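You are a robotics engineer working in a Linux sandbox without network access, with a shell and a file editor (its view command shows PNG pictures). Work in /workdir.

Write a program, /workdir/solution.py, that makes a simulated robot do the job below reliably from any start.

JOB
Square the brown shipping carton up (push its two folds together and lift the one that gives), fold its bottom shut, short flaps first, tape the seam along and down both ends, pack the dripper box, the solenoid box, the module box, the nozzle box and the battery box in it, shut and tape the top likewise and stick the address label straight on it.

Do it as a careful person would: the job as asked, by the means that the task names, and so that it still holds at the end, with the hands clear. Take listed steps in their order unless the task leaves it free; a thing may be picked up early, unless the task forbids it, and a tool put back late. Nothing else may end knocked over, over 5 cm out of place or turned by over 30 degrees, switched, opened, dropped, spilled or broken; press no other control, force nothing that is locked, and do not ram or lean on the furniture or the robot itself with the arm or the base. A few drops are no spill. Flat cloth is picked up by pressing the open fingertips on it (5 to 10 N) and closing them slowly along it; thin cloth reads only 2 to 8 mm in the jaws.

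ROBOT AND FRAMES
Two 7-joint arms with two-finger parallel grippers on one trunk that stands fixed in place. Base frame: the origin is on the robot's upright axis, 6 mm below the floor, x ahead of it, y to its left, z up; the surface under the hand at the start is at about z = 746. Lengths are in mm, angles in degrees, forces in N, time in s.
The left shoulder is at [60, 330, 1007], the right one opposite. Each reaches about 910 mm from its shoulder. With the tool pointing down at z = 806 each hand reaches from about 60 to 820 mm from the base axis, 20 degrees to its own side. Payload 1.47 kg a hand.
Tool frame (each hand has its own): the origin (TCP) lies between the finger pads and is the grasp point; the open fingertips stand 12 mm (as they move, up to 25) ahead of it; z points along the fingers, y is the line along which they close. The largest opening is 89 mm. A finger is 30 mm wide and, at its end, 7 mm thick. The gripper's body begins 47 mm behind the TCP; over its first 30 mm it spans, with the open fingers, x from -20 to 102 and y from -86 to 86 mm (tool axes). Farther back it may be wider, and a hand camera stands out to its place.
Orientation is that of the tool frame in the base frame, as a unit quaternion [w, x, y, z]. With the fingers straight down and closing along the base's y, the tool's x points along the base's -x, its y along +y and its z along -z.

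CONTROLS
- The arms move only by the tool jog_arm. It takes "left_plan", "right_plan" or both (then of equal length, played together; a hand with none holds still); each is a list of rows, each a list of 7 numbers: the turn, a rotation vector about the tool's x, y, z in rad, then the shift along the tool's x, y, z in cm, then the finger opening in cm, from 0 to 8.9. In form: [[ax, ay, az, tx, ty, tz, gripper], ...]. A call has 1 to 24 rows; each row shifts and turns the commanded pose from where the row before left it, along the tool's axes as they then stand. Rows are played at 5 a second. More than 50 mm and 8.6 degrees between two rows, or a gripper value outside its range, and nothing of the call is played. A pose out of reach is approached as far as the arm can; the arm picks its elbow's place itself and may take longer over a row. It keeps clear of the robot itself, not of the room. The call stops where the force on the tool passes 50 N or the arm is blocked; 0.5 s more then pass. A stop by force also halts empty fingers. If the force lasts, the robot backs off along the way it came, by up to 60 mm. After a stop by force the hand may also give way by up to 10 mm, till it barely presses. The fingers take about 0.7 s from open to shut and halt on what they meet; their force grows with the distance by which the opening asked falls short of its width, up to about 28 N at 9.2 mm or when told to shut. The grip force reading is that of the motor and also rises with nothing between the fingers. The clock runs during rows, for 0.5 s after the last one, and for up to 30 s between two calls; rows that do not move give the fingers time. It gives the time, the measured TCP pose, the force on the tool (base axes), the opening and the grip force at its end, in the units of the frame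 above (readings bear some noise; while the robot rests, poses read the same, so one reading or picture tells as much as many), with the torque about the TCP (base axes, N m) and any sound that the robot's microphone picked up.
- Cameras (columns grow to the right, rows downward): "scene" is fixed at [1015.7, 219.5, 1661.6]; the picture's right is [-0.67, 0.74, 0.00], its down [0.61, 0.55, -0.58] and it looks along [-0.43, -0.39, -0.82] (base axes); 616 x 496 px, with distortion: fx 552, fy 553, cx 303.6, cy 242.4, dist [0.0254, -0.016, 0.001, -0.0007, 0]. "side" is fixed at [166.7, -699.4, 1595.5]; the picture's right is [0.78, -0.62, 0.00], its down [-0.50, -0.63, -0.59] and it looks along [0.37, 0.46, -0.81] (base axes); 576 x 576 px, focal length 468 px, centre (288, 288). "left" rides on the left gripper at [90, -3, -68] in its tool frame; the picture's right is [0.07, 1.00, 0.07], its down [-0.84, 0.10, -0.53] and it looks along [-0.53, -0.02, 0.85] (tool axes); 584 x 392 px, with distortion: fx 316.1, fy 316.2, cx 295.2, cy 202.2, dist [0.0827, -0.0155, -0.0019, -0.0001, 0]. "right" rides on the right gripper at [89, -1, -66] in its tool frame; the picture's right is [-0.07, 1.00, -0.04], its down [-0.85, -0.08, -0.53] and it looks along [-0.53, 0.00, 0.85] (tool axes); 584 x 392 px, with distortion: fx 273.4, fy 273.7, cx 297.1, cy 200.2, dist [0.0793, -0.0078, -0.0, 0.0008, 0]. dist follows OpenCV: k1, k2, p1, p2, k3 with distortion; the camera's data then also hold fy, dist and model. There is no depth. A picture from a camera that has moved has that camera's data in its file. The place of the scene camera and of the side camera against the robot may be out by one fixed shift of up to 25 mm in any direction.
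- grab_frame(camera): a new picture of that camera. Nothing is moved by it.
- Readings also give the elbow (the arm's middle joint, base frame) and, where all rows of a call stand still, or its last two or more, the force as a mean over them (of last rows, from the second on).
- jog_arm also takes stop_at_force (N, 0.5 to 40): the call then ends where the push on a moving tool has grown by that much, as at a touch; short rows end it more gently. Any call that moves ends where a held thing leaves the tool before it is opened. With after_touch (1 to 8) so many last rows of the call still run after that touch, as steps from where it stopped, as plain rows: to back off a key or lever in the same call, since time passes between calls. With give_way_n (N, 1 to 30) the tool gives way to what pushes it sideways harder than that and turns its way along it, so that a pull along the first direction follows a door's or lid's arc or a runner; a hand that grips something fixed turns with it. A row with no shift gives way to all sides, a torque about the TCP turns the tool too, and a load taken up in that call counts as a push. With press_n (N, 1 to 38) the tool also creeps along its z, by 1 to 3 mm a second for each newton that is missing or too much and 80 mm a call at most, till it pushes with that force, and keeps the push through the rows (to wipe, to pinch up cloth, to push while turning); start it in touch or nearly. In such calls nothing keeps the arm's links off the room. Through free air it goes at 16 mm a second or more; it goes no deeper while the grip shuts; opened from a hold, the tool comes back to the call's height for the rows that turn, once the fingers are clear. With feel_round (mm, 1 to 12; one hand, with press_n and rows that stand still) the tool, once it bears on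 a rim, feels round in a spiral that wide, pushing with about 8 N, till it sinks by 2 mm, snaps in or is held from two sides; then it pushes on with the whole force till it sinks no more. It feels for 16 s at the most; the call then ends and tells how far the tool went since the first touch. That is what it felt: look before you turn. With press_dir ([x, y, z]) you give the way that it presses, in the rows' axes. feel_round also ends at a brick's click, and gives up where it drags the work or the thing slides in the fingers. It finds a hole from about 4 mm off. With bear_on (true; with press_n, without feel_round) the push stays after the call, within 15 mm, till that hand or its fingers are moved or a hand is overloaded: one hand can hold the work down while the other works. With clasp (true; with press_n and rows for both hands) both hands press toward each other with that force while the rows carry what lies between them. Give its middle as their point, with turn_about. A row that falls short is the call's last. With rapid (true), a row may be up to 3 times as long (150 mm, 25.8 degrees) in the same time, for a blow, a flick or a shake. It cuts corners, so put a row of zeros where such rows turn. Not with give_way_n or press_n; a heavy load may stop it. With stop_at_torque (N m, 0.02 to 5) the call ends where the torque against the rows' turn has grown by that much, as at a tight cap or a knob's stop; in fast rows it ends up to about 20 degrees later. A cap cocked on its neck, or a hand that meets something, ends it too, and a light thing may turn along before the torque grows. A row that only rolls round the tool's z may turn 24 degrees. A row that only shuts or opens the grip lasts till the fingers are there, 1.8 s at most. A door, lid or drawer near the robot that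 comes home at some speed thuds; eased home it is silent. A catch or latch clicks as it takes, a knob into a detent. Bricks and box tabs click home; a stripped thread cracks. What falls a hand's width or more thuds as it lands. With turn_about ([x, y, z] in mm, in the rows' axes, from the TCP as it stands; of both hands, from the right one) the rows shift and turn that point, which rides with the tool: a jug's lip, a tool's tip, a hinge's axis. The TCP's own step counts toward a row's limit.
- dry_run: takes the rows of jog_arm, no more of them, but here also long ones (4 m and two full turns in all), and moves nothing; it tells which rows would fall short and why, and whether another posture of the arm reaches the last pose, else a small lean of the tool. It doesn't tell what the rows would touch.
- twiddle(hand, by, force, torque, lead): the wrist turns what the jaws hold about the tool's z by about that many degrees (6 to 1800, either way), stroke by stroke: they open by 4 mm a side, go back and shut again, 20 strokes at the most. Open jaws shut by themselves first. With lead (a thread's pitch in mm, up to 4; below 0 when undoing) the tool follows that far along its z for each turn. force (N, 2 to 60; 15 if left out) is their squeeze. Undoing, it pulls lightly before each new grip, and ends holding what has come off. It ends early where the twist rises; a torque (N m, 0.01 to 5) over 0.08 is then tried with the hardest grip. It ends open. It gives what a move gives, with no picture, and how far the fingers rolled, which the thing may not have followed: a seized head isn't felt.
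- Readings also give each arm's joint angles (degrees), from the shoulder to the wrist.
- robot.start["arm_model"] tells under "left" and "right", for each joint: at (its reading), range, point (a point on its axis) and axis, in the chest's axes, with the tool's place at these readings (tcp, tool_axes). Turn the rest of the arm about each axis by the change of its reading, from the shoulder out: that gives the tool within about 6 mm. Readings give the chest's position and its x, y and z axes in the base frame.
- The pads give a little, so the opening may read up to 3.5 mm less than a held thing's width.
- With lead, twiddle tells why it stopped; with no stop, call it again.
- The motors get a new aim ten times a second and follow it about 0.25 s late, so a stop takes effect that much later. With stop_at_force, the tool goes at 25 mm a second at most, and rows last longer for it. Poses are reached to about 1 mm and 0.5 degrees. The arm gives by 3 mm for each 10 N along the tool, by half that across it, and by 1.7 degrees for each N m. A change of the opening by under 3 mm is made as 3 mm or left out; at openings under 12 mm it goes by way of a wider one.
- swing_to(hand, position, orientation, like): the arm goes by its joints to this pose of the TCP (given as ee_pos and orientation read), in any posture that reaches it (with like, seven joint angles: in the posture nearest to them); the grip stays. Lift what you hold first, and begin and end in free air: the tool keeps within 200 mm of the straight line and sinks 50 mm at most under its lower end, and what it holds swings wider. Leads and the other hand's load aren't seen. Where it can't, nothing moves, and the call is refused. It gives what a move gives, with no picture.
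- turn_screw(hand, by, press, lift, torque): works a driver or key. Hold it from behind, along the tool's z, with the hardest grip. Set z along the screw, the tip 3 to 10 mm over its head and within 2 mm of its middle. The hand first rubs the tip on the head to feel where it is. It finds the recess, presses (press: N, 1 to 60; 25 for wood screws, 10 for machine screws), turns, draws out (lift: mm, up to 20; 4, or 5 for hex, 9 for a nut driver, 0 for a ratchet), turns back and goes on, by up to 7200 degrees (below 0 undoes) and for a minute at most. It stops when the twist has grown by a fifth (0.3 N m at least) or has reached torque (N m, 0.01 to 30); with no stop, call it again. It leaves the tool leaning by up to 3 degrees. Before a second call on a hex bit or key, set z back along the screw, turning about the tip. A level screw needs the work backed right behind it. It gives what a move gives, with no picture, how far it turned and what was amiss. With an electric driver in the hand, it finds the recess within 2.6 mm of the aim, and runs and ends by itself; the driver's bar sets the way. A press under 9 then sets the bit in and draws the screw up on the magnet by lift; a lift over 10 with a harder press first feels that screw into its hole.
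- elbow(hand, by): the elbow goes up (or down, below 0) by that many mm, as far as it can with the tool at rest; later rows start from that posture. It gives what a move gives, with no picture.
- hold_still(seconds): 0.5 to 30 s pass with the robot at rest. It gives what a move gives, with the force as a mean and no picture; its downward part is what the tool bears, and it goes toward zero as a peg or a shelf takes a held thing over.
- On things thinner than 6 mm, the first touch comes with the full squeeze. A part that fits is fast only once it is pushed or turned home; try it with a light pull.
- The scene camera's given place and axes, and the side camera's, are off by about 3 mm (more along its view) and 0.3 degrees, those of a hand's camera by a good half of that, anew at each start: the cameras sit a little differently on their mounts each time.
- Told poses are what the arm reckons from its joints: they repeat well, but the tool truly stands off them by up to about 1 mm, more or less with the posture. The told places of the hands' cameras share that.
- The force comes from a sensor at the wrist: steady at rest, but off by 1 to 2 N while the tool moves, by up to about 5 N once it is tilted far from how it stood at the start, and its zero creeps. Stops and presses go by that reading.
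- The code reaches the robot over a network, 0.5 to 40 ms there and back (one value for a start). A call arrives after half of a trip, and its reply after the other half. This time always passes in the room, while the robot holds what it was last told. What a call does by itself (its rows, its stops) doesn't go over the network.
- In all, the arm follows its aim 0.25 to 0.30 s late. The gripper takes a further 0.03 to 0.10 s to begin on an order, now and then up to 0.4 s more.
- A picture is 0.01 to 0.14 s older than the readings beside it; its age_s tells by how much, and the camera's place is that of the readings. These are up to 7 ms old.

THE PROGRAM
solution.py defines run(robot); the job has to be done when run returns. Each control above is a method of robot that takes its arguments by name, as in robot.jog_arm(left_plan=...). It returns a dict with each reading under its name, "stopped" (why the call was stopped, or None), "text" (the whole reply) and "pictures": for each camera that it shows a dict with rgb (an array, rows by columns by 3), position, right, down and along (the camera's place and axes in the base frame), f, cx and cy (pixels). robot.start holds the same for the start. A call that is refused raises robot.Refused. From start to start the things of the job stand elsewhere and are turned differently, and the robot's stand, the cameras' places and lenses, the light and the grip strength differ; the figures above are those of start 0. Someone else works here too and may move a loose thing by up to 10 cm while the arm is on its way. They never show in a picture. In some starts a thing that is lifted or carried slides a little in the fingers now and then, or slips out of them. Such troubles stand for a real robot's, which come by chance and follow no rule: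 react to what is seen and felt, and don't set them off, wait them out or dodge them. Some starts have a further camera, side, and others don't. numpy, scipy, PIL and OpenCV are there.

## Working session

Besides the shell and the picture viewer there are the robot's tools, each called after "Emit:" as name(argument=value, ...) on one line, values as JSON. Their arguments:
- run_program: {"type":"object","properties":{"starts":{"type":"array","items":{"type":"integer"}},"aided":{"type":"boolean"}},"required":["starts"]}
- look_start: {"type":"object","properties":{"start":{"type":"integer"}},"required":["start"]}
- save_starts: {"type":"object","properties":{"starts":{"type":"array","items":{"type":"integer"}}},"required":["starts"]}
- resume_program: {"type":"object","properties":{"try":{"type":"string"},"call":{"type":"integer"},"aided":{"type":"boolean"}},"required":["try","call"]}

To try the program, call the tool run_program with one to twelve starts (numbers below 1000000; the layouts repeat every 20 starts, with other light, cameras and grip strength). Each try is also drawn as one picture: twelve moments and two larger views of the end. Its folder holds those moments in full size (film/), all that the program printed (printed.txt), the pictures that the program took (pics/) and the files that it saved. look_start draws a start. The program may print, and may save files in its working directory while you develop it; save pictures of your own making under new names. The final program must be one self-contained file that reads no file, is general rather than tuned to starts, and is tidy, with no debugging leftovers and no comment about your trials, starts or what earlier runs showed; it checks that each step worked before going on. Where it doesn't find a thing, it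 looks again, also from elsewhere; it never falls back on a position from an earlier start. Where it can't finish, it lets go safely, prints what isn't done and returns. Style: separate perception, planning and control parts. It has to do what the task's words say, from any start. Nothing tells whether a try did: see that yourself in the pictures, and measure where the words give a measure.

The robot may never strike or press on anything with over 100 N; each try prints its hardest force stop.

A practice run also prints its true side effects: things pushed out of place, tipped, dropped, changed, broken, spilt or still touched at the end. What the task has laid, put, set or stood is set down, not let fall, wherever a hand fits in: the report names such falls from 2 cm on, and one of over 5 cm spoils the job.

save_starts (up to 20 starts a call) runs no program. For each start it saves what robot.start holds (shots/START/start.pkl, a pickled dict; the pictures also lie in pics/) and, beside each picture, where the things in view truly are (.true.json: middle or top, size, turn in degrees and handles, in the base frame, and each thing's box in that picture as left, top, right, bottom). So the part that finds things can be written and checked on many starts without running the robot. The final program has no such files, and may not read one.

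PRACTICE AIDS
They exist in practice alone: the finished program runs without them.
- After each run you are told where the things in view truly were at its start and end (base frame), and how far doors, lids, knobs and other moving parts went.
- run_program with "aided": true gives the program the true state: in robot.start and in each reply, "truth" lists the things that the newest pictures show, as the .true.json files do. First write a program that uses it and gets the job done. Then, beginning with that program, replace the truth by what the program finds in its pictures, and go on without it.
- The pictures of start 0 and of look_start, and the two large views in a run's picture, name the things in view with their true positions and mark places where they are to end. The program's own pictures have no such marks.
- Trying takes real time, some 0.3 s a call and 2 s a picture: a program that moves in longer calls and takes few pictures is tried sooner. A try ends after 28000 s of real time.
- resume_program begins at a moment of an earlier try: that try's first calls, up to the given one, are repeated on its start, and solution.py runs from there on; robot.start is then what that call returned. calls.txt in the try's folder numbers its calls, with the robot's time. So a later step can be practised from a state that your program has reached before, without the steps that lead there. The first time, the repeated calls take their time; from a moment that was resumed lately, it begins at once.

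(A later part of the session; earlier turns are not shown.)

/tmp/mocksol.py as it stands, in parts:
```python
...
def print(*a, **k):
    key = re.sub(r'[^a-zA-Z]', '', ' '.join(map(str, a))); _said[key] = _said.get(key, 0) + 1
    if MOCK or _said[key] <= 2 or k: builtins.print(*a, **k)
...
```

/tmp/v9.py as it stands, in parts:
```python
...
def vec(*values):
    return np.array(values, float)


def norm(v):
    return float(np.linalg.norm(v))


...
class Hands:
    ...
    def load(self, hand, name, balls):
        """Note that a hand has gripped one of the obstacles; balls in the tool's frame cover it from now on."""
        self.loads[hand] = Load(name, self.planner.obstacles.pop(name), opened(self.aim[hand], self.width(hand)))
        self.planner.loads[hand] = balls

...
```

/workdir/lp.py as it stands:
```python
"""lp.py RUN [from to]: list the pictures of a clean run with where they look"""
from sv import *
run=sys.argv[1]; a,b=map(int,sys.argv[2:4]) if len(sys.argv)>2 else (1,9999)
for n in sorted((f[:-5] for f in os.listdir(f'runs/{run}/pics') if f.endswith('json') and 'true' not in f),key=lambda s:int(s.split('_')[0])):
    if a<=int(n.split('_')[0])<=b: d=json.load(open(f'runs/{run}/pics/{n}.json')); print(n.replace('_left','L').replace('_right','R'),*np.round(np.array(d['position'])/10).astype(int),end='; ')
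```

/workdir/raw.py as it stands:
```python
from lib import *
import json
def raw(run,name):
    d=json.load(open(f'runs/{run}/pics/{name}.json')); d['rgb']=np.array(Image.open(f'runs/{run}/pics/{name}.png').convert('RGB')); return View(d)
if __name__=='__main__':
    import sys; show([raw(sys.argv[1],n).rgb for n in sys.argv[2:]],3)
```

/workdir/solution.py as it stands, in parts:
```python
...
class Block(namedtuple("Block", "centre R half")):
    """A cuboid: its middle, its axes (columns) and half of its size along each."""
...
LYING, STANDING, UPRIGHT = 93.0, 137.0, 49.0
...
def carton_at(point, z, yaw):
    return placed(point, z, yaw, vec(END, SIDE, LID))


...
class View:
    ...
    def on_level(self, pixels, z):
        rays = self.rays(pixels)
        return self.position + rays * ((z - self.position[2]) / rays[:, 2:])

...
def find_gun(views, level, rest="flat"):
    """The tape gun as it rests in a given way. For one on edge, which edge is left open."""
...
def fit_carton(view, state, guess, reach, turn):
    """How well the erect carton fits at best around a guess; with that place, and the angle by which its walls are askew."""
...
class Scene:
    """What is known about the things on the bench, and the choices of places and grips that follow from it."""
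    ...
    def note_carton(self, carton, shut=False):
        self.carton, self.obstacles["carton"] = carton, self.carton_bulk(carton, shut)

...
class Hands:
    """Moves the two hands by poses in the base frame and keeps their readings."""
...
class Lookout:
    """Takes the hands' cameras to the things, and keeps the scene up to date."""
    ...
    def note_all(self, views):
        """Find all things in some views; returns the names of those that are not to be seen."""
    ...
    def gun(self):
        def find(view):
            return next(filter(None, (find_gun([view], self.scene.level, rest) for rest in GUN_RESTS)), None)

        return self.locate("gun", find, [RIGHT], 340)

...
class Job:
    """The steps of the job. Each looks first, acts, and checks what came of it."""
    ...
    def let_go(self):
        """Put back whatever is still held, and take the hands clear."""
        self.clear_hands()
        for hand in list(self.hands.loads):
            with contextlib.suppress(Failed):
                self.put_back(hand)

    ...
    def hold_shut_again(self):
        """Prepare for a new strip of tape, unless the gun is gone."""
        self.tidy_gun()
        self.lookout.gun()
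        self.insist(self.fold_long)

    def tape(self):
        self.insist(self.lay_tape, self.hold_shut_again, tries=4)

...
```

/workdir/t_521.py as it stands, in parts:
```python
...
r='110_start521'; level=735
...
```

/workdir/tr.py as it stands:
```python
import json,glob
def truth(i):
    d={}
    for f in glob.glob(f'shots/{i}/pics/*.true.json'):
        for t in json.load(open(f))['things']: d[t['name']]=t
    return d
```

View /workdir/runs/113_start538/film.png

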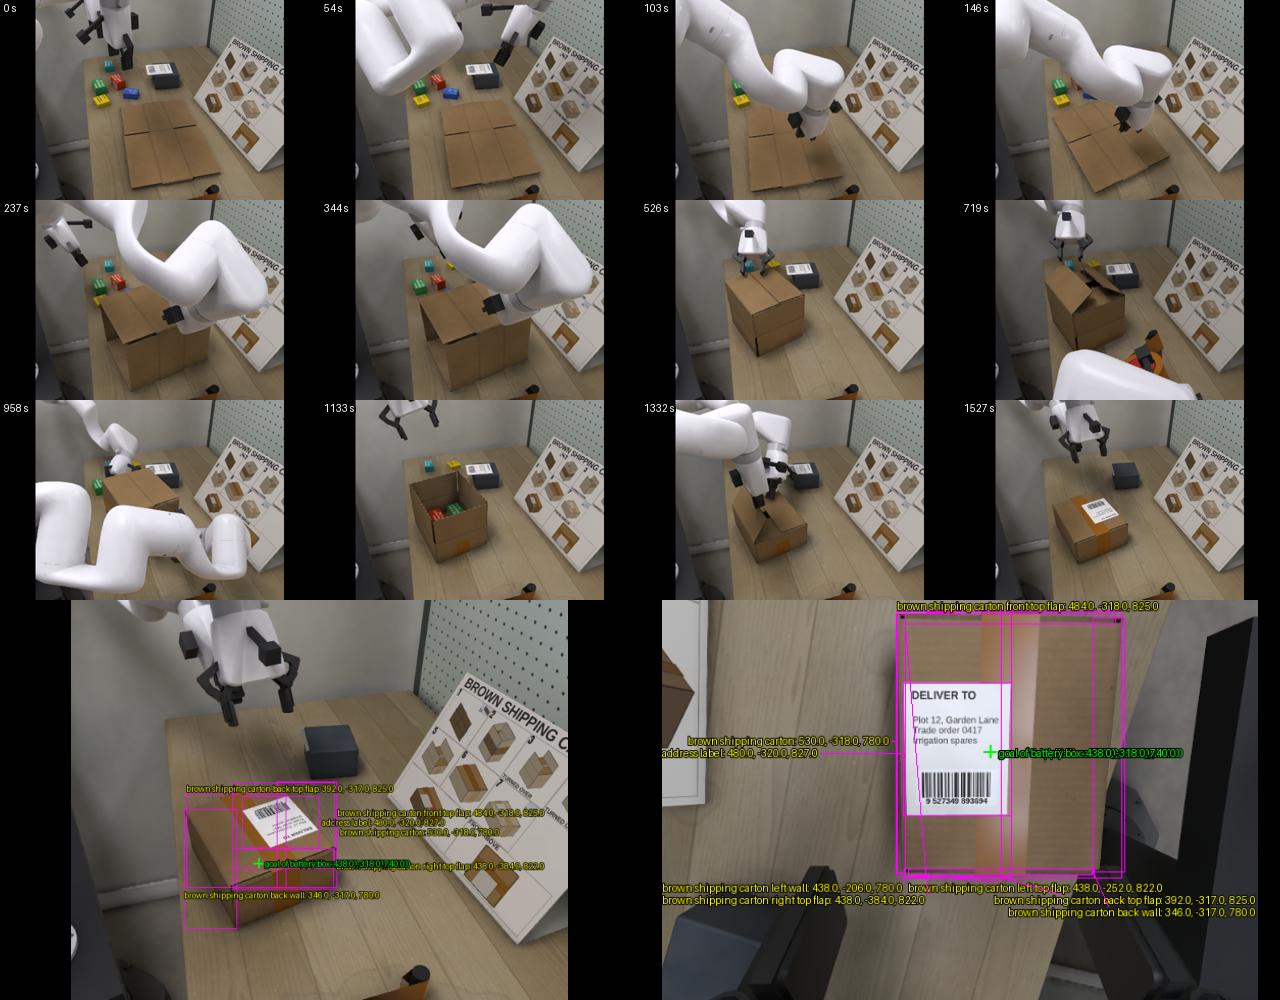

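```bash
cd /workdir; python3 raw.py 113_start537 198_left 201_left 203_right 319_left 321_left 324_right; grep -n "def shows_tape" -A22 parts/*.py | cut -d- -f3-; sed -n 1,60p parts/45_scene.py; grep -n "class Hands" -A25 parts/50_control.py
```

```text
parts/24_carton.py:101:def shows_tape(view, line, across):
    """Whether all that is seen of a line is more orange than the board to both sides of it."""
    rows = np.array([np.linspace(*line, 50) + across * side * 2 * TAPE for side in (-1, 0, 1)])
    before, tape, behind = view.sample(rows, cv2.blur(view.tones[..., 1:].sum(-1), (5, 5)))
    return np.sum((tape < np.minimum(before, behind) + 0.15) & view.sees(rows).all(0)) < 2


def shows_hollow(view, grid):
    """Whether a level grid spans the carton's mouth, whose inner walls differ in shade more than the light's fall explains."""
    seen = view.sees(grid)
    if seen.mean() < 0.3:
        return False
    points, shades = grid[seen], view.sample(grid, cv2.blur(view.tones[..., 0], (5, 5)))[seen]
    return np.ptp(np.percentile(shades - points @ np.linalg.lstsq(points, shades, rcond=None)[0], (5, 95))) > 0.45


def side_likeness(view, state, segments, yaw):
    """From 0 to 1, how much what the highest edges ring is like the side that is up in a state. All sides have much the same outline."""
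    middle, along = segments[segments[..., 2].min(1) > segments[..., 2].max() - 1].mean((0, 1)), 60 * heading(yaw)
    grid = level_grid(middle, yaw, np.arange(-96, 97, 4), np.arange(-76, 77, 4))
    hollow, tape = shows_hollow(view, grid), shows_tape(view, (middle - along, middle + along), heading(yaw + 90))
    suits = {"open": hollow, "bottom up": tape, "shut": True, "taped": True}.get(state, not (hollow or tape))
    return suits * (1 - 0.6 * share([view], "grey", grid))

NEAR_CARTON = ("carton", "bench")
NEAR_LABEL = ("label", "feeder", "bench")
NEAR_THINGS = (*NEAR_CARTON, "gun", "feeder", "label", *BOX_SIZES)
BEST_PLACE = vec(480, -165, -80)        # x, y and yaw at which the two arms work best on the carton
FLIPS = [{LEFT: left, RIGHT: right} for left in (1, -1) for right in (1, -1)]


def least(margins):
    """The least of some margins; they are worked out only as long as none rules the matter out."""
    result = np.inf
    for margin in margins:
        result = min(result, margin)
        if result <= 0:
            break
    return result


def first_good(rated, enough=16):
    """Of some pairs of a margin and a choice, the first with enough margin, or else the one with the most."""
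    best = 0, None
    for pair in rated:
        best = max(best, pair, key=score_of)
        if best[0] >= enough:
            break
    return best


def ranked(rated, enough=12):
    """The choices that have any margin: first those with enough, in their order."""
    return [choice for margin, choice in sorted(rated, key=lambda pair: -min(pair[0], enough)) if margin > 0]


def chosen(rated, wanted, enough=14):
    margin, choice = first_good(rated, enough)
    if margin <= 0:
        raise Failed(f"there is no {wanted}")
    return choice


class Scene:
    """What is known about the things on the bench, and the choices of places and grips that follow from it."""

    def __init__(self, planner):
        self.planner, self.obstacles = planner, planner.obstacles
        self.level = self.bench = self.carton = None
        self.packed = {}
        self.spare = 0      # how much farther than usual the hand is to stay from the flaps when packing

    def things(self, *left_out):
        """The blocks of what stands on and around the bench."""
        shapes = {"gun": gun_blocks, "label": label_blocks}
        return [part for name, block in self.obstacles.items() if name not in ("bench", "mast", *left_out)
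                for part in (shapes[name](block) if name in shapes else [block])]

    def carton_bulk(self, carton, shut=False):
        height = carton.centre[2] - self.level
        width, top = (STANDING, SIDE + 2) if abs(height - LYING) < 10 else (SIDE + 4, LID if shut else STANDING)
        return spanning((-END - 4, END + 4), (-width, width), (-height, top), carton.centre, carton.R)

13:class Hands:
14-    """Moves the two hands by poses in the base frame and keeps their readings."""
15-
16-    # ahead of the base, to its left, and over the shoulder
17-    PARKING = {LEFT: ((410, 330, 90), (410, 230, 90), (380, 330, 330), (380, 250, 450)),
18-               RIGHT: ((410, -450, 90), (410, -300, 90), (280, -660, 90))}
19-
20-    def __init__(self, robot):
21-        self.robot = robot
22-        self.reading = robot.start
23-        self.planner = MotionPlanner(robot.start)
24-        self.aim = {hand: opened(self.pose(hand), WIDE) for hand in OTHER}
25-        self.loads = {}
26-        self.learnt = {hand: {} for hand in OTHER}
27-
28-    def call(self, control, **arguments):
29-        reply = getattr(self.robot, control)(**arguments)
30-        if "left_ee_pos" in reply:
31-            self.reading = reply
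32-        return reply
33-
34-    def pose(self, hand):
35-        w, x, y, z = self.reading[hand + "_orientation"]
36-        return Pose(vec(*self.reading[hand + "_ee_pos"]), Rotation.from_quat([x, y, z, w]).as_matrix(), self.width(hand))
37-
38-    def width(self, hand):
```

View /workdir/v/a.png

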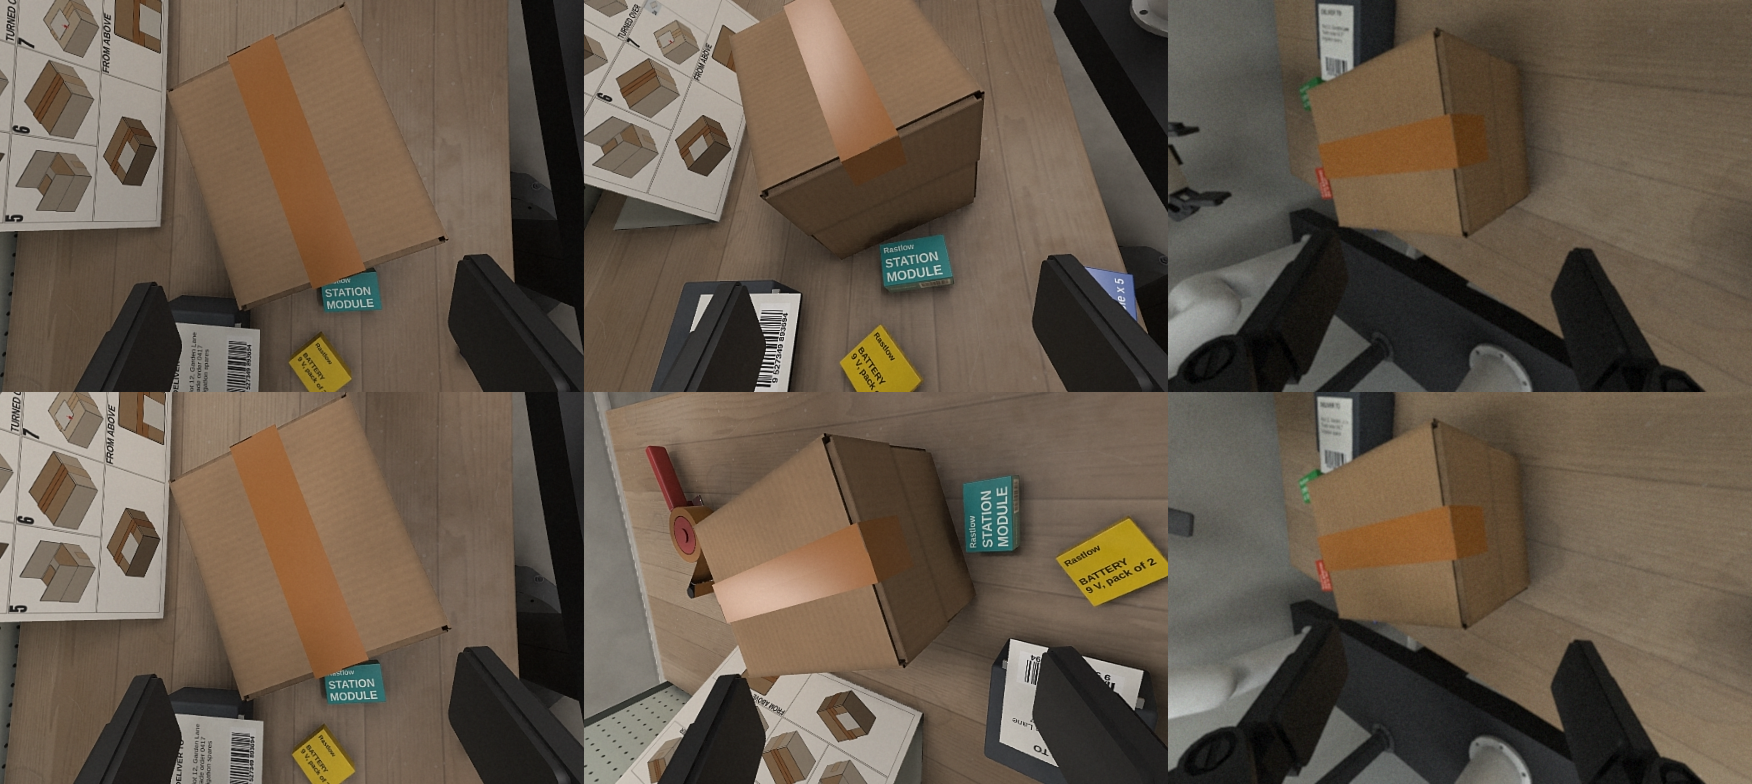

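```bash
cd /workdir && grep -n "class View" -A48 parts/20_perception.py | grep "def \|\"\"\"" ; grep -n "^STANDING\|^LID\|^END\|^SIDE\|STANDING," parts/*.py | head; cat t_521.py | head -30; python3 - <<'E'
import json,numpy as np,cv2
def ray(n,u,v):
    d=json.load(open(f'runs/113_start537/pics/{n}.json'))
    K=np.array([[d['f'],0,d['cx']],[0,d.get('fy',d['f']),d['cy']],[0,0,1.]])
    x,y=cv2.undistortPoints(np.array([[[u,v]]],float),K,np.array(d.get('dist',[0]*5),float))[0,0]
    return np.array(d['position']),np.array(d['along'])+x*np.array(d['right'])+y*np.array(d['down'])
def tab(n,c1,c2,e):
    best=None
    for z in np.arange(880,960,.5):
        P=[(lambda o,r:o+r*(z-o[2])/r[2])(*ray(n,*c)) for c in (c1,c2)]
        err=abs(np.linalg.norm(P[0]-P[1])-184)
        if not best or err<best[0]: best=err,z,P
    _,z,P=best; N=np.cross(P[1]-P[0],[0,0,1]); o,r=ray(n,*e); Q=o+r*((P[0]-o)@N)/(r@N); print(n,'top',z,'tab',round(z-Q[2]))
tab('201_left',(180,192),(399,92),(296,176)); tab('321_left',(242,43),(318,273),(323,156))
E
```

```text
12-    """One picture together with the camera that took it. `learnt` has the colours found for that camera."""
14-    def __init__(self, picture, learnt):
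27-    def depth(self, points):
30-    def project(self, points):
41-    def rays(self, pixels):
45-    def on_level(self, pixels, z):
49-    def sample(self, points, image):
50-        """An image of the picture's size at an array of points."""
53-    def sees(self, points):
56-    def uncover(self):
59-    def cover(self, blocks):
parts/10_geometry.py:199:END, SIDE, LID = 112.0, 92.0, 48.0
parts/10_geometry.py:201:LYING, STANDING, UPRIGHT = 93.0, 137.0, 49.0
parts/24_carton.py:86:        segments = (rectangle(END - 2, STANDING, SIDE)
parts/45_scene.py:58:        width, top = (STANDING, SIDE + 2) if abs(height - LYING) < 10 else (SIDE + 4, LID if shut else STANDING)
parts/45_scene.py:129:        things, ring = self.things("carton"), Block(np.zeros(3), np.eye(3), vec(END + 12, STANDING, 0)).points(25)
from raw import *
import os
r='110_start521'; level=735
for p in ('145_right','169_right','179_right','209_right','219_right'):
    v=raw(r,p); print(p,[(k,g.centre,round(g.yaw)) for k in GUN_RESTS if (g:=find_gun([v],level,k))])
v=raw(r,'209_right'); print('butt',v.on_level([[245,10]],level+40),'hub',v.on_level([[385,12]],level+55))
V=[raw(r,f[:-4]) for f in sorted(os.listdir(f'runs/{r}/pics')) if f.endswith('png') and 0<int(f[:3])<22]; b=find_bench(V,level); print(b.centre,b.half,b.yaw,b.corners()[::2,:2])
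L=[l.split() for l in open(f'runs/{r}/calls.txt') if l[0].isdigit()]
names=sorted((f[:-5] for f in os.listdir(f'runs/{r}/pics') if f.endswith('json') and 'true' not in f and not f.startswith('000')),key=lambda s:int(s.split('_')[0]))
m=dict(zip([int(l[0]) for l in L if l[-1]=='grab_frame'],names))
print(' '.join(f"{l[0]}:{l[-1][0]}{float(l[1])-float(p[1]):.1f}{' ['+m[int(l[0])]+']' if int(l[0]) in m else ''}" for p,l in zip(L,L[1:]) if 126<=int(l[0])<=176))
201_left top 921.5 tab 48
321_left top 921.0 tab 65
```

```bash
cd /workdir; python3 t_521.py | cut -c1-260 | head -14; grep -n "def carton_at" -A4 parts/*.py; python3 lp.py 110_start521 120 230; echo; cat runs/110_start521/printed.txt; ls runs/110_start521; ls runs/110_start521/pics | sort -n | tail -4
```

```text
145_right [('flat', array([ 454.2, -586.4,  764. ]), -35)]
169_right []
179_right [('upside down', array([ 493.3, -679.7,  764. ]), 140)]
209_right []
219_right []
butt [[ 653.6 -590.8  775. ]] hub [[ 504.1 -684.9  790. ]]
[ 575. -256.  685.] [365. 700.  50.] 0.0 [[ 210. -956.]
 [ 210.  444.]
 [ 940. -956.]
 [ 940.  444.]]
126:j1.3 127:j1.5 128:s1.9 129:s1.5 130:s1.5 131:s2.2 132:s1.9 133:s1.3 134:s1.3 135:s1.3 136:j0.9 137:j2.8 138:j0.7 139:g0.0 [166_right] 140:j2.2 141:g0.0 [169_right] 142:j1.8 143:j0.9 144:g0.0 [172_right] 145:s2.1 146:s1.1 147:s1.0 148:s1.1 149:g0.0 [177_rig
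parts/10_geometry.py:221:def carton_at(point, z, yaw):
parts/10_geometry.py-222-    return placed(point, z, yaw, vec(END, SIDE, LID))
parts/10_geometry.py-223-
parts/10_geometry.py-224-
parts/10_geometry.py-225-def gun_blocks(gun):
137R 36 -24 121; 145R 45 -59 110; 150R 41 -58 87; 166R 45 -45 110; 169R 45 -56 115; 172R 45 -33 115; 177R 34 -45 122; 179R 49 -68 110; 198R 31 -48 110; 200R 31 -60 115; 202R 31 -37 115; 204R 19 -48 122; 207R 41 -22 120; 209R 42 -53 120; 213R 38 -9 120; 216R 47 -35 117; 219R 39 -62 120; 223R 31 -48 110; 226R 31 -60 115; 228R 31 -37 115; 230R 19 -48 122; 
trying again: the gun has slipped out of the fingers
trying again: the gun has slipped out of the fingers
trying again: the gun is not to be seen
trying again: the gun is not to be seen
trying again: the gun is not to be seen
trying again: the gun is not to be seen
trying again: the gun is not to be seen
not done: put the tape gun back (the gun is not to be seen)
gave up: the gun is not to be seen
not done: tape the bottom; turn the carton over; pack the dripper box; pack the solenoid box; pack the module box; pack the nozzle box; pack the battery box; fold the top shut; tape the top; stick the label on
calls.txt
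film
film.png
pics
printed.txt
solution.py
369_right.json
369_right.png
372_right.json
372_right.png
```

```bash
cd /workdir && cat > t_521b.py <<'E'
from raw import *
import os, types
r='110_start521'; level=735.
V=[raw(r,f[:-4]) for f in sorted(os.listdir(f'runs/{r}/pics')) if f.endswith('png') and 0<int(f[:3])<22]
sc=Scene(types.SimpleNamespace(obstacles={})); sc.level=level
print('missing',Lookout(None,sc).note_all(V))
v=raw(r,'137_right'); c=v.on_level([[297,200]],level+185)[0]
q,(car,_)=fit_carton(v,'shut',carton_at(c,level+STANDING,-85),60,20); print(q,car.centre,car.yaw)
home=find_gun([raw(r,'145_right')],level); last=find_gun([raw(r,'179_right')],level,'upside down')
B=lambda b:f"Block(np.array({b.centre.tolist()}), np.array({b.R.tolist()}), np.array({b.half.tolist()}))"
open('solution.py','w').write(open('final_v9.py').read()+f'''

def run(robot):
    job = Job(Hands(robot)); s = job.scene; s.level = {level}; s.bench = {B(sc.bench)}
    s.obstacles.update({{{", ".join(f"{k!r}: {B(b)}" for k,b in sc.obstacles.items())}}})
    s.note_carton({B(car)}); s.obstacles["gun"] = {B(last)}; job.gun_home = {B(home)}
    try:
        g = job.lookout.gun(); print("found", g.centre.round(), g.R[2, 2].round(1))
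        job.hold_shut_again(); print("gun back, flaps held")
        job.tape(); print("taped")
    except Failed as trouble:
        print("gave up", trouble)
    job.let_go()
''')
E
python3 t_521b.py && python3 -m py_compile solution.py && echo built
```

```text
missing ['dripper']
0.6000580305024237 [ 328.  -231.4  872. ] -80.79471219501475
built
```

```bash
cd /workdir && python3 raw.py 110_start521 137_right 207_right 213_right && python3 - <<'E'
from raw import *
r='110_start521'
for n in ('137_right',):
  v=raw(r,n)
  for x in (400,450,500):
    q,(car,_)=fit_carton(v,'shut',carton_at(vec(x,-225,0),735+STANDING,-88),60,20); print(n,x,round(q,2),car.centre,round(car.yaw))
E
```

```text
137_right 400 0.75 [ 420.9 -225.5  872. ] -80
137_right 450 0.75 [ 420.9 -225.5  872. ] -81
137_right 500 0.75 [ 511.6 -197.4  872. ] -80
```

View /workdir/v/a.png

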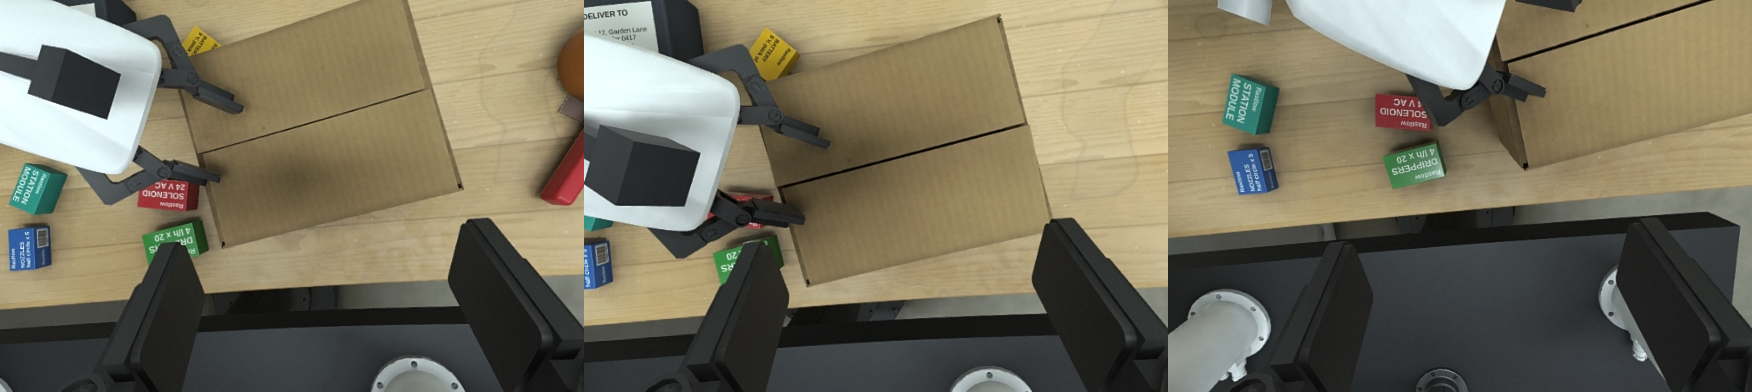

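```bash
cd /workdir && sed -i "s/c=v.on_level(\[\[297,200\]\],level+185)\[0\]/c=vec(420,-225,0); sc.obstacles['dripper']=find_box([raw(r,'213_right')],'dripper',level,[])/" t_521b.py && python3 t_521b.py && python3 -m py_compile solution.py && echo built
```

```text
missing ['dripper']
0.7500819752929879 [ 421.1 -226.5  872. ] -80.57726839424386
built
```

Emit:
resume_program(try="110_start521", call=335)

```text
start 521: the program crashed; ended at 517 s after 2 calls; force stops 0; side effects: none; picture: runs/114_start521/film.png
truly, at the start (base frame, mm): brown shipping carton middle [401.0, -197.0, 737.0], turned -103.0 degrees; dripper box middle [300.0, -6.0, 754.0], turned 99.0 degrees; brown shipping carton inside top [363.0, -188.0, 829.0], turned -103.0 degrees; solenoid box middle [373.0, -3.0, 756.0], turned 80.0 degrees; module box middle [399.0, 205.0, 751.0], turned 153.0 degrees; nozzle box middle [310.0, 227.0, 749.0], turned -1.0 degrees; battery box middle [580.0, -64.0, 746.0], turned 138.0 degrees; address label middle [575.0, 93.0, 810.0], turned -90.0 degrees; label feeder middle [601.0, 94.0, 773.0], turned -90.0 degrees; brown shipping carton left top flap middle [491.0, -197.0, 744.0], turned to 0.0 degrees (shut 90.0, open 0.0); brown shipping carton left wall middle [406.0, -177.0, 744.0], turned to 2.0 degrees (shut 90.0, open 0.0); brown shipping carton front top flap middle [490.0, -217.0, 737.0], turned to 0.0 degrees (shut 90.0, open 0.0); brown shipping carton back top flap middle [450.0, -392.0, 747.0], turned to 0.0 degrees (shut 90.0, open 0.0); brown shipping carton left bottom flap middle [320.0, -157.0, 744.0], turned to 0.0 degrees (shut 90.0, open 0.0); brown shipping carton back wall middle [361.0, -372.0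, 747.0], turned to 178.0 degrees (shut 90.0, open 0.0); brown shipping carton front bottom flap middle [312.0, -176.0, 737.0], turned to 0.0 degrees (shut 90.0, open 0.0)
truly, at the end (base frame, mm): brown shipping carton middle [333.0, -242.0, 872.0], turned -81.0 degrees; dripper box middle [300.0, -6.0, 754.0], turned 99.0 degrees; brown shipping carton inside top [423.0, -227.0, 911.0], turned -81.0 degrees; solenoid box middle [373.0, -3.0, 756.0], turned 80.0 degrees; module box middle [399.0, 205.0, 751.0], turned 153.0 degrees; nozzle box middle [310.0, 227.0, 749.0], turned -1.0 degrees; battery box middle [580.0, -64.0, 746.0], turned 138.0 degrees; address label middle [575.0, 93.0, 810.0], turned -90.0 degrees; brown shipping carton left bottom flap middle [413.0, -160.0, 915.0], turned to 88.4 degrees (shut 90.0, open 0.0); brown shipping carton back bottom flap middle [477.0, -214.0, 945.0], turned to 53.0 degrees (shut 90.0, open 0.0); brown shipping carton front bottom flap middle [369.0, -236.0, 945.0], turned to 53.0 degrees (shut 90.0, open 0.0); brown shipping carton left wall middle [405.0, -115.0, 872.0], turned to 91.0 degrees (shut 90.0, open 0.0); brown shipping carton right bottom flap middle [433.0, -291.0, 915.0], turned to 88.4 degrees (shut 90.0, open 0.0); brown shipping carton back wall middle [513.0, -209.0, 872.0], turned to 89.0 degrees (shut 90.0, open 0.0); brown shipping carton left top flap middle [405.0, -115.0, 784.0], turned to -0.0 degrees (shut 90.0, open 0.0); brown shipping carton right wall middle [441.0, -335.0, 872.0], turned to 91.0 degrees (shut 90.0, open 0.0)
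truly, parts that move: brown shipping carton left top flap turns from 90 (shut) to 0 (open) degrees: 0 at the start, 0 to 0 on the way, -0 at the end; brown shipping carton left wall turns from 90 (shut) to 0 (open) degrees: 2 at the start, 2 to 135 on the way, 91 at the end; brown shipping carton front top flap turns from 90 (shut) to 0 (open) degrees: 0 at the start, 0 to 1.7 on the way, 0.6 at the end; brown shipping carton back top flap turns from 90 (shut) to 0 (open) degrees: 0 at the start, 0 to 1.7 on the way, 1 at the end; brown shipping carton left bottom flap turns from 90 (shut) to 0 (open) degrees: 0 at the start, 0 to 115.6 on the way, 88.4 at the end; brown shipping carton back wall turns from 90 (shut) to 0 (open) degrees: 178 at the start, 45 to 178 on the way, 89 at the end; brown shipping carton front bottom flap turns from 90 (shut) to 0 (open) degrees: 0 at the start, 0 to 90.3 on the way, 53 at the end; brown shipping carton back bottom flap turns from 90 (shut) to 0 (open) degrees: 0 at the start, -1.1 to 90.3 on the way, 53 at the end
Traceback (most recent call last):
  File "solution.py", line 2629, in run
    g = job.lookout.gun(); print("found", g.centre.round(), g.R[2, 2].round(1))
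  File "solution.py", line 2026, in gun
    return self.locate("gun", find, [RIGHT], 340)
           ~~~~~~~~~~~^^^^^^^^^^^^^^^^^^^^^^^^^^^
  File "solution.py", line 2011, in locate
    thing = close_look(target) or next(filter(None, map(find, self.overviews(spots))), None)
            ~~~~~~~~~~^^^^^^^^
  File "solution.py", line 2006, in close_look
    return next(filter(None, map(find, self.pictures(hand, target, reach))), None)
  File "solution.py", line 2024, in find
    return next(filter(None, (find_gun([view], self.scene.level, rest) for rest in GUN_RESTS)), None)
  File "solution.py", line 2024, in <genexpr>
    return next(filter(None, (find_gun([view], self.scene.level, rest) for rest in GUN_RESTS)), None)
                              ~~~~~~~~^^^^^^^^^^^^^^^^^^^^^^^^^^^^^^^^
  File "solution.py", line 502, in find_gun
    outlines = {colour: colour_outlines(views, colour) for colour, _ in parts}
                        ~~~~~~~~~~~~~~~^^^^^^^^^^^^^^^
  File "solution.py", line 487, in colour_outlines
    return Outlines(views, [2.0 * colour_masks(view)[name] - 1 for view in views])
                                  ~~~~~~~~~~~~^^^^^^
  File "solution.py", line 365, in colour_masks
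    wood = wood_tone(view)
  File "solution.py", line 357, in wood_tone
    bench = view.learnt["bench"]
            ~~~~~~~~~~~^^^^^^^^^
KeyError: 'bench'
```

```bash
cd /workdir && cp final_v9.py solution.py
```

```text
(no output)
```

```bash
cd /workdir && grep -n "def learn_bench_tone" -A24 final_v9.py; grep -n "learnt" final_v9.py lib.py sv.py
```

```text
528:def learn_bench_tone(views, bench):
529-    """Note how each camera shows the bench, whose pale wood may be nearer to grey than to board."""
530-    tones = [view.tones[over_bench(view, bench) & (view.free > 0), 1:] for view in views]
531-    for view in views:
532-        view.learnt["bench"] = np.median(np.vstack([part for other, part in zip(views, tones) if other.learnt is view.learnt]), 0)
533-
534-
535-def white_outlines(views):
536-    masks = [colour_masks(view)["white"].astype(np.uint8) for view in views]
537-    return Outlines(views, [2.0 * cv2.morphologyEx(mask, cv2.MORPH_CLOSE, np.ones((5, 5))) - 1 for mask in masks])
538-
539-
540-def label_lies_at(view, place):
541-    """Whether the label lies near a place and in line with it."""
542-    white, start = white_outlines([view]), vec(*place.centre[:2], place.yaw)
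543-    score, best = climb(lambda x: white.weight(placed(x, place.centre[2], x[2], LABEL_HALF).corners(), place.centre),
544-                        [start], vec(6, 6, 5))
545-    return score > 2000 and (np.abs(best - start) < (20, 20, 7)).all()
546-
547-
548-def find_label(views, bench):
549-    """The white label on its dark feeder."""
550-    z = bench.top + 2 * FEEDER_HALF[2] + 0.4
551-    masks, zones = [colour_masks(view) for view in views], [over_bench(view, bench) for view in views]
552-    white = white_outlines(views)
final_v9.py:256:    """One picture together with the camera that took it. `learnt` has the colours found for that camera."""
final_v9.py:258:    def __init__(self, picture, learnt):
final_v9.py:259:        self.rgb, self.learnt = np.asarray(picture["rgb"]), learnt
final_v9.py:357:    bench = view.learnt["bench"]
final_v9.py:367:        palette = {**{name: cast + colour for name, colour in COLOURS.items()}, "wood": wood[1:], **view.learnt}
final_v9.py:532:        view.learnt["bench"] = np.median(np.vstack([part for other, part in zip(views, tones) if other.learnt is view.learnt]), 0)
final_v9.py:1685:        self.learnt = {hand: {} for hand in OTHER}
final_v9.py:1715:        view = View(self.call("grab_frame", camera=camera)["pictures"][camera], self.learnt[camera])
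```

```bash
cd /workdir && sed -i 's/^    try:$/    learn_bench_tone([job.hands.look(h) for h in OTHER], s.bench)\n    try:/' t_521b.py && python3 t_521b.py && python3 -m py_compile solution.py
```

```text
missing ['dripper']
0.7500819752929879 [ 421.1 -226.5  872. ] -80.57726839424386
```

Emit:
resume_program(try="110_start521", call=335)

```text
start 521: the program ran to its end; ended at 756 s after 169 calls; force stops 0; side effects: none; picture: runs/115_start521/film.png
truly, at the start (base frame, mm): brown shipping carton middle [401.0, -197.0, 737.0], turned -103.0 degrees; dripper box middle [300.0, -6.0, 754.0], turned 99.0 degrees; brown shipping carton inside top [363.0, -188.0, 829.0], turned -103.0 degrees; solenoid box middle [373.0, -3.0, 756.0], turned 80.0 degrees; module box middle [399.0, 205.0, 751.0], turned 153.0 degrees; nozzle box middle [310.0, 227.0, 749.0], turned -1.0 degrees; battery box middle [580.0, -64.0, 746.0], turned 138.0 degrees; address label middle [575.0, 93.0, 810.0], turned -90.0 degrees; label feeder middle [601.0, 94.0, 773.0], turned -90.0 degrees; brown shipping carton left top flap middle [491.0, -197.0, 744.0], turned to 0.0 degrees (shut 90.0, open 0.0); brown shipping carton left wall middle [406.0, -177.0, 744.0], turned to 2.0 degrees (shut 90.0, open 0.0); brown shipping carton front top flap middle [490.0, -217.0, 737.0], turned to 0.0 degrees (shut 90.0, open 0.0); brown shipping carton back top flap middle [450.0, -392.0, 747.0], turned to 0.0 degrees (shut 90.0, open 0.0); brown shipping carton left bottom flap middle [320.0, -157.0, 744.0], turned to 0.0 degrees (shut 90.0, open 0.0); brown shipping carton back wall middle [361.0, -372.0, 747.0], turned to 178.0 degrees (shut 90.0, open 0.0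); brown shipping carton front bottom flap middle [312.0, -176.0, 737.0], turned to 0.0 degrees (shut 90.0, open 0.0)
truly, at the end (base frame, mm): brown shipping carton middle [334.0, -244.0, 872.0], turned -80.0 degrees; dripper box middle [300.0, -6.0, 754.0], turned 99.0 degrees; brown shipping carton inside top [424.0, -228.0, 911.0], turned -80.0 degrees; solenoid box middle [373.0, -3.0, 756.0], turned 80.0 degrees; module box middle [399.0, 205.0, 751.0], turned 153.0 degrees; nozzle box middle [310.0, 227.0, 749.0], turned -1.0 degrees; battery box middle [580.0, -64.0, 746.0], turned 138.0 degrees; address label middle [575.0, 93.0, 810.0], turned -90.0 degrees; brown shipping carton right bottom flap middle [435.0, -292.0, 913.0], turned to 90.0 degrees (shut 90.0, open 0.0); brown shipping carton left wall middle [405.0, -117.0, 872.0], turned to 90.7 degrees (shut 90.0, open 0.0); brown shipping carton right wall middle [444.0, -337.0, 872.0], turned to 90.7 degrees (shut 90.0, open 0.0); brown shipping carton left bottom flap middle [413.0, -161.0, 913.0], turned to 90.0 degrees (shut 90.0, open 0.0); brown shipping carton front bottom flap middle [379.0, -236.0, 917.0], turned to 90.2 degrees (shut 90.0, open 0.0); brown shipping carton back bottom flap middle [469.0, -218.0, 917.0], turned to 90.3 degrees (shut 90.0, open 0.0); brown shipping carton left top flap middle [405.0, -117.0, 784.0], turned to -0.0 degrees (shut 90.0, open 0.0); brown shipping carton back wall middle [514.0, -210.0, 872.0], turned to 89.3 degrees (shut 90.0, open 0.0)
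truly, parts that move: brown shipping carton left top flap turns from 90 (shut) to 0 (open) degrees: 0 at the start, 0 to 0 on the way, -0 at the end; brown shipping carton left wall turns from 90 (shut) to 0 (open) degrees: 2 at the start, 2 to 91 on the way, 90.7 at the end; brown shipping carton front top flap turns from 90 (shut) to 0 (open) degrees: 0 at the start, 0 to 0.6 on the way, 0.6 at the end; brown shipping carton back top flap turns from 90 (shut) to 0 (open) degrees: 0 at the start, -0.3 to 1.8 on the way, 1.8 at the end; brown shipping carton left bottom flap turns from 90 (shut) to 0 (open) degrees: 0 at the start, 0 to 90 on the way, 90 at the end; brown shipping carton back wall turns from 90 (shut) to 0 (open) degrees: 178 at the start, 89 to 178 on the way, 89.3 at the end; brown shipping carton front bottom flap turns from 90 (shut) to 0 (open) degrees: 0 at the start, 0 to 90.3 on the way, 90.2 at the end; brown shipping carton back bottom flap turns from 90 (shut) to 0 (open) degrees: 53 at the start, 53 to 90.3 on the way, 90.3 at the end
found [ 529. -673.  764.] 1.0
trying again: the tape gun is not back in its place
gun back, flaps held
trying again: the gun has slipped out of the fingers
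trying again: the tape gun is not back in its place
taped
```

```bash
cd /workdir && cp final_v9.py solution.py
```

```text
(no output)
```

```bash
cd /workdir && for d in runs/11[23]_start*; do cmp -s solution.py $d/solution.py || echo "differs: $d"; done; python3 -m py_compile solution.py && echo compiled; grep -nE "\bopen\(|truth|pickle|TEST|DEBUG|TODO|RESUME|runs/|import os|start [0-9]" solution.py; grep -nE "^(import|from) " solution.py | tr '\n' ';'; echo; cat runs/11[23]_start*/printed.txt | sort | uniq -c | sort -rn; echo "tries with a slip: $(grep -l 'slipped out' runs/11[23]_start*/printed.txt | wc -l)"
```

```text
compiled
6:import contextlib;7:import copy;8:import itertools;9:import math;10:import re;11:from collections import namedtuple;12:from functools import lru_cache, partial;14:import cv2;15:import numpy as np;16:from scipy import ndimage, optimize;17:from scipy.spatial import distance;18:from scipy.spatial.transform import Rotation;
     13 the carton is packed, taped and labelled
     11 trying again: the gun has slipped out of the fingers
      5 trying again: the right arm finds no clear way
      3 trying again: the dripper has slipped out of the fingers
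      2 trying again: there is no way to get hold of the nozzle box
      1 trying again: the tape gun is not back in its place
      1 trying again: the tape gun has slid in the fingers
      1 trying again: the tape does not lie along the seam and down both ends
      1 trying again: the solenoid has slipped out of the fingers
      1 trying again: the nozzle box is not seen between the fingers
      1 trying again: the module box is not seen between the fingers
      1 trying again: the battery has slipped out of the fingers
tries with a slip: 8
```

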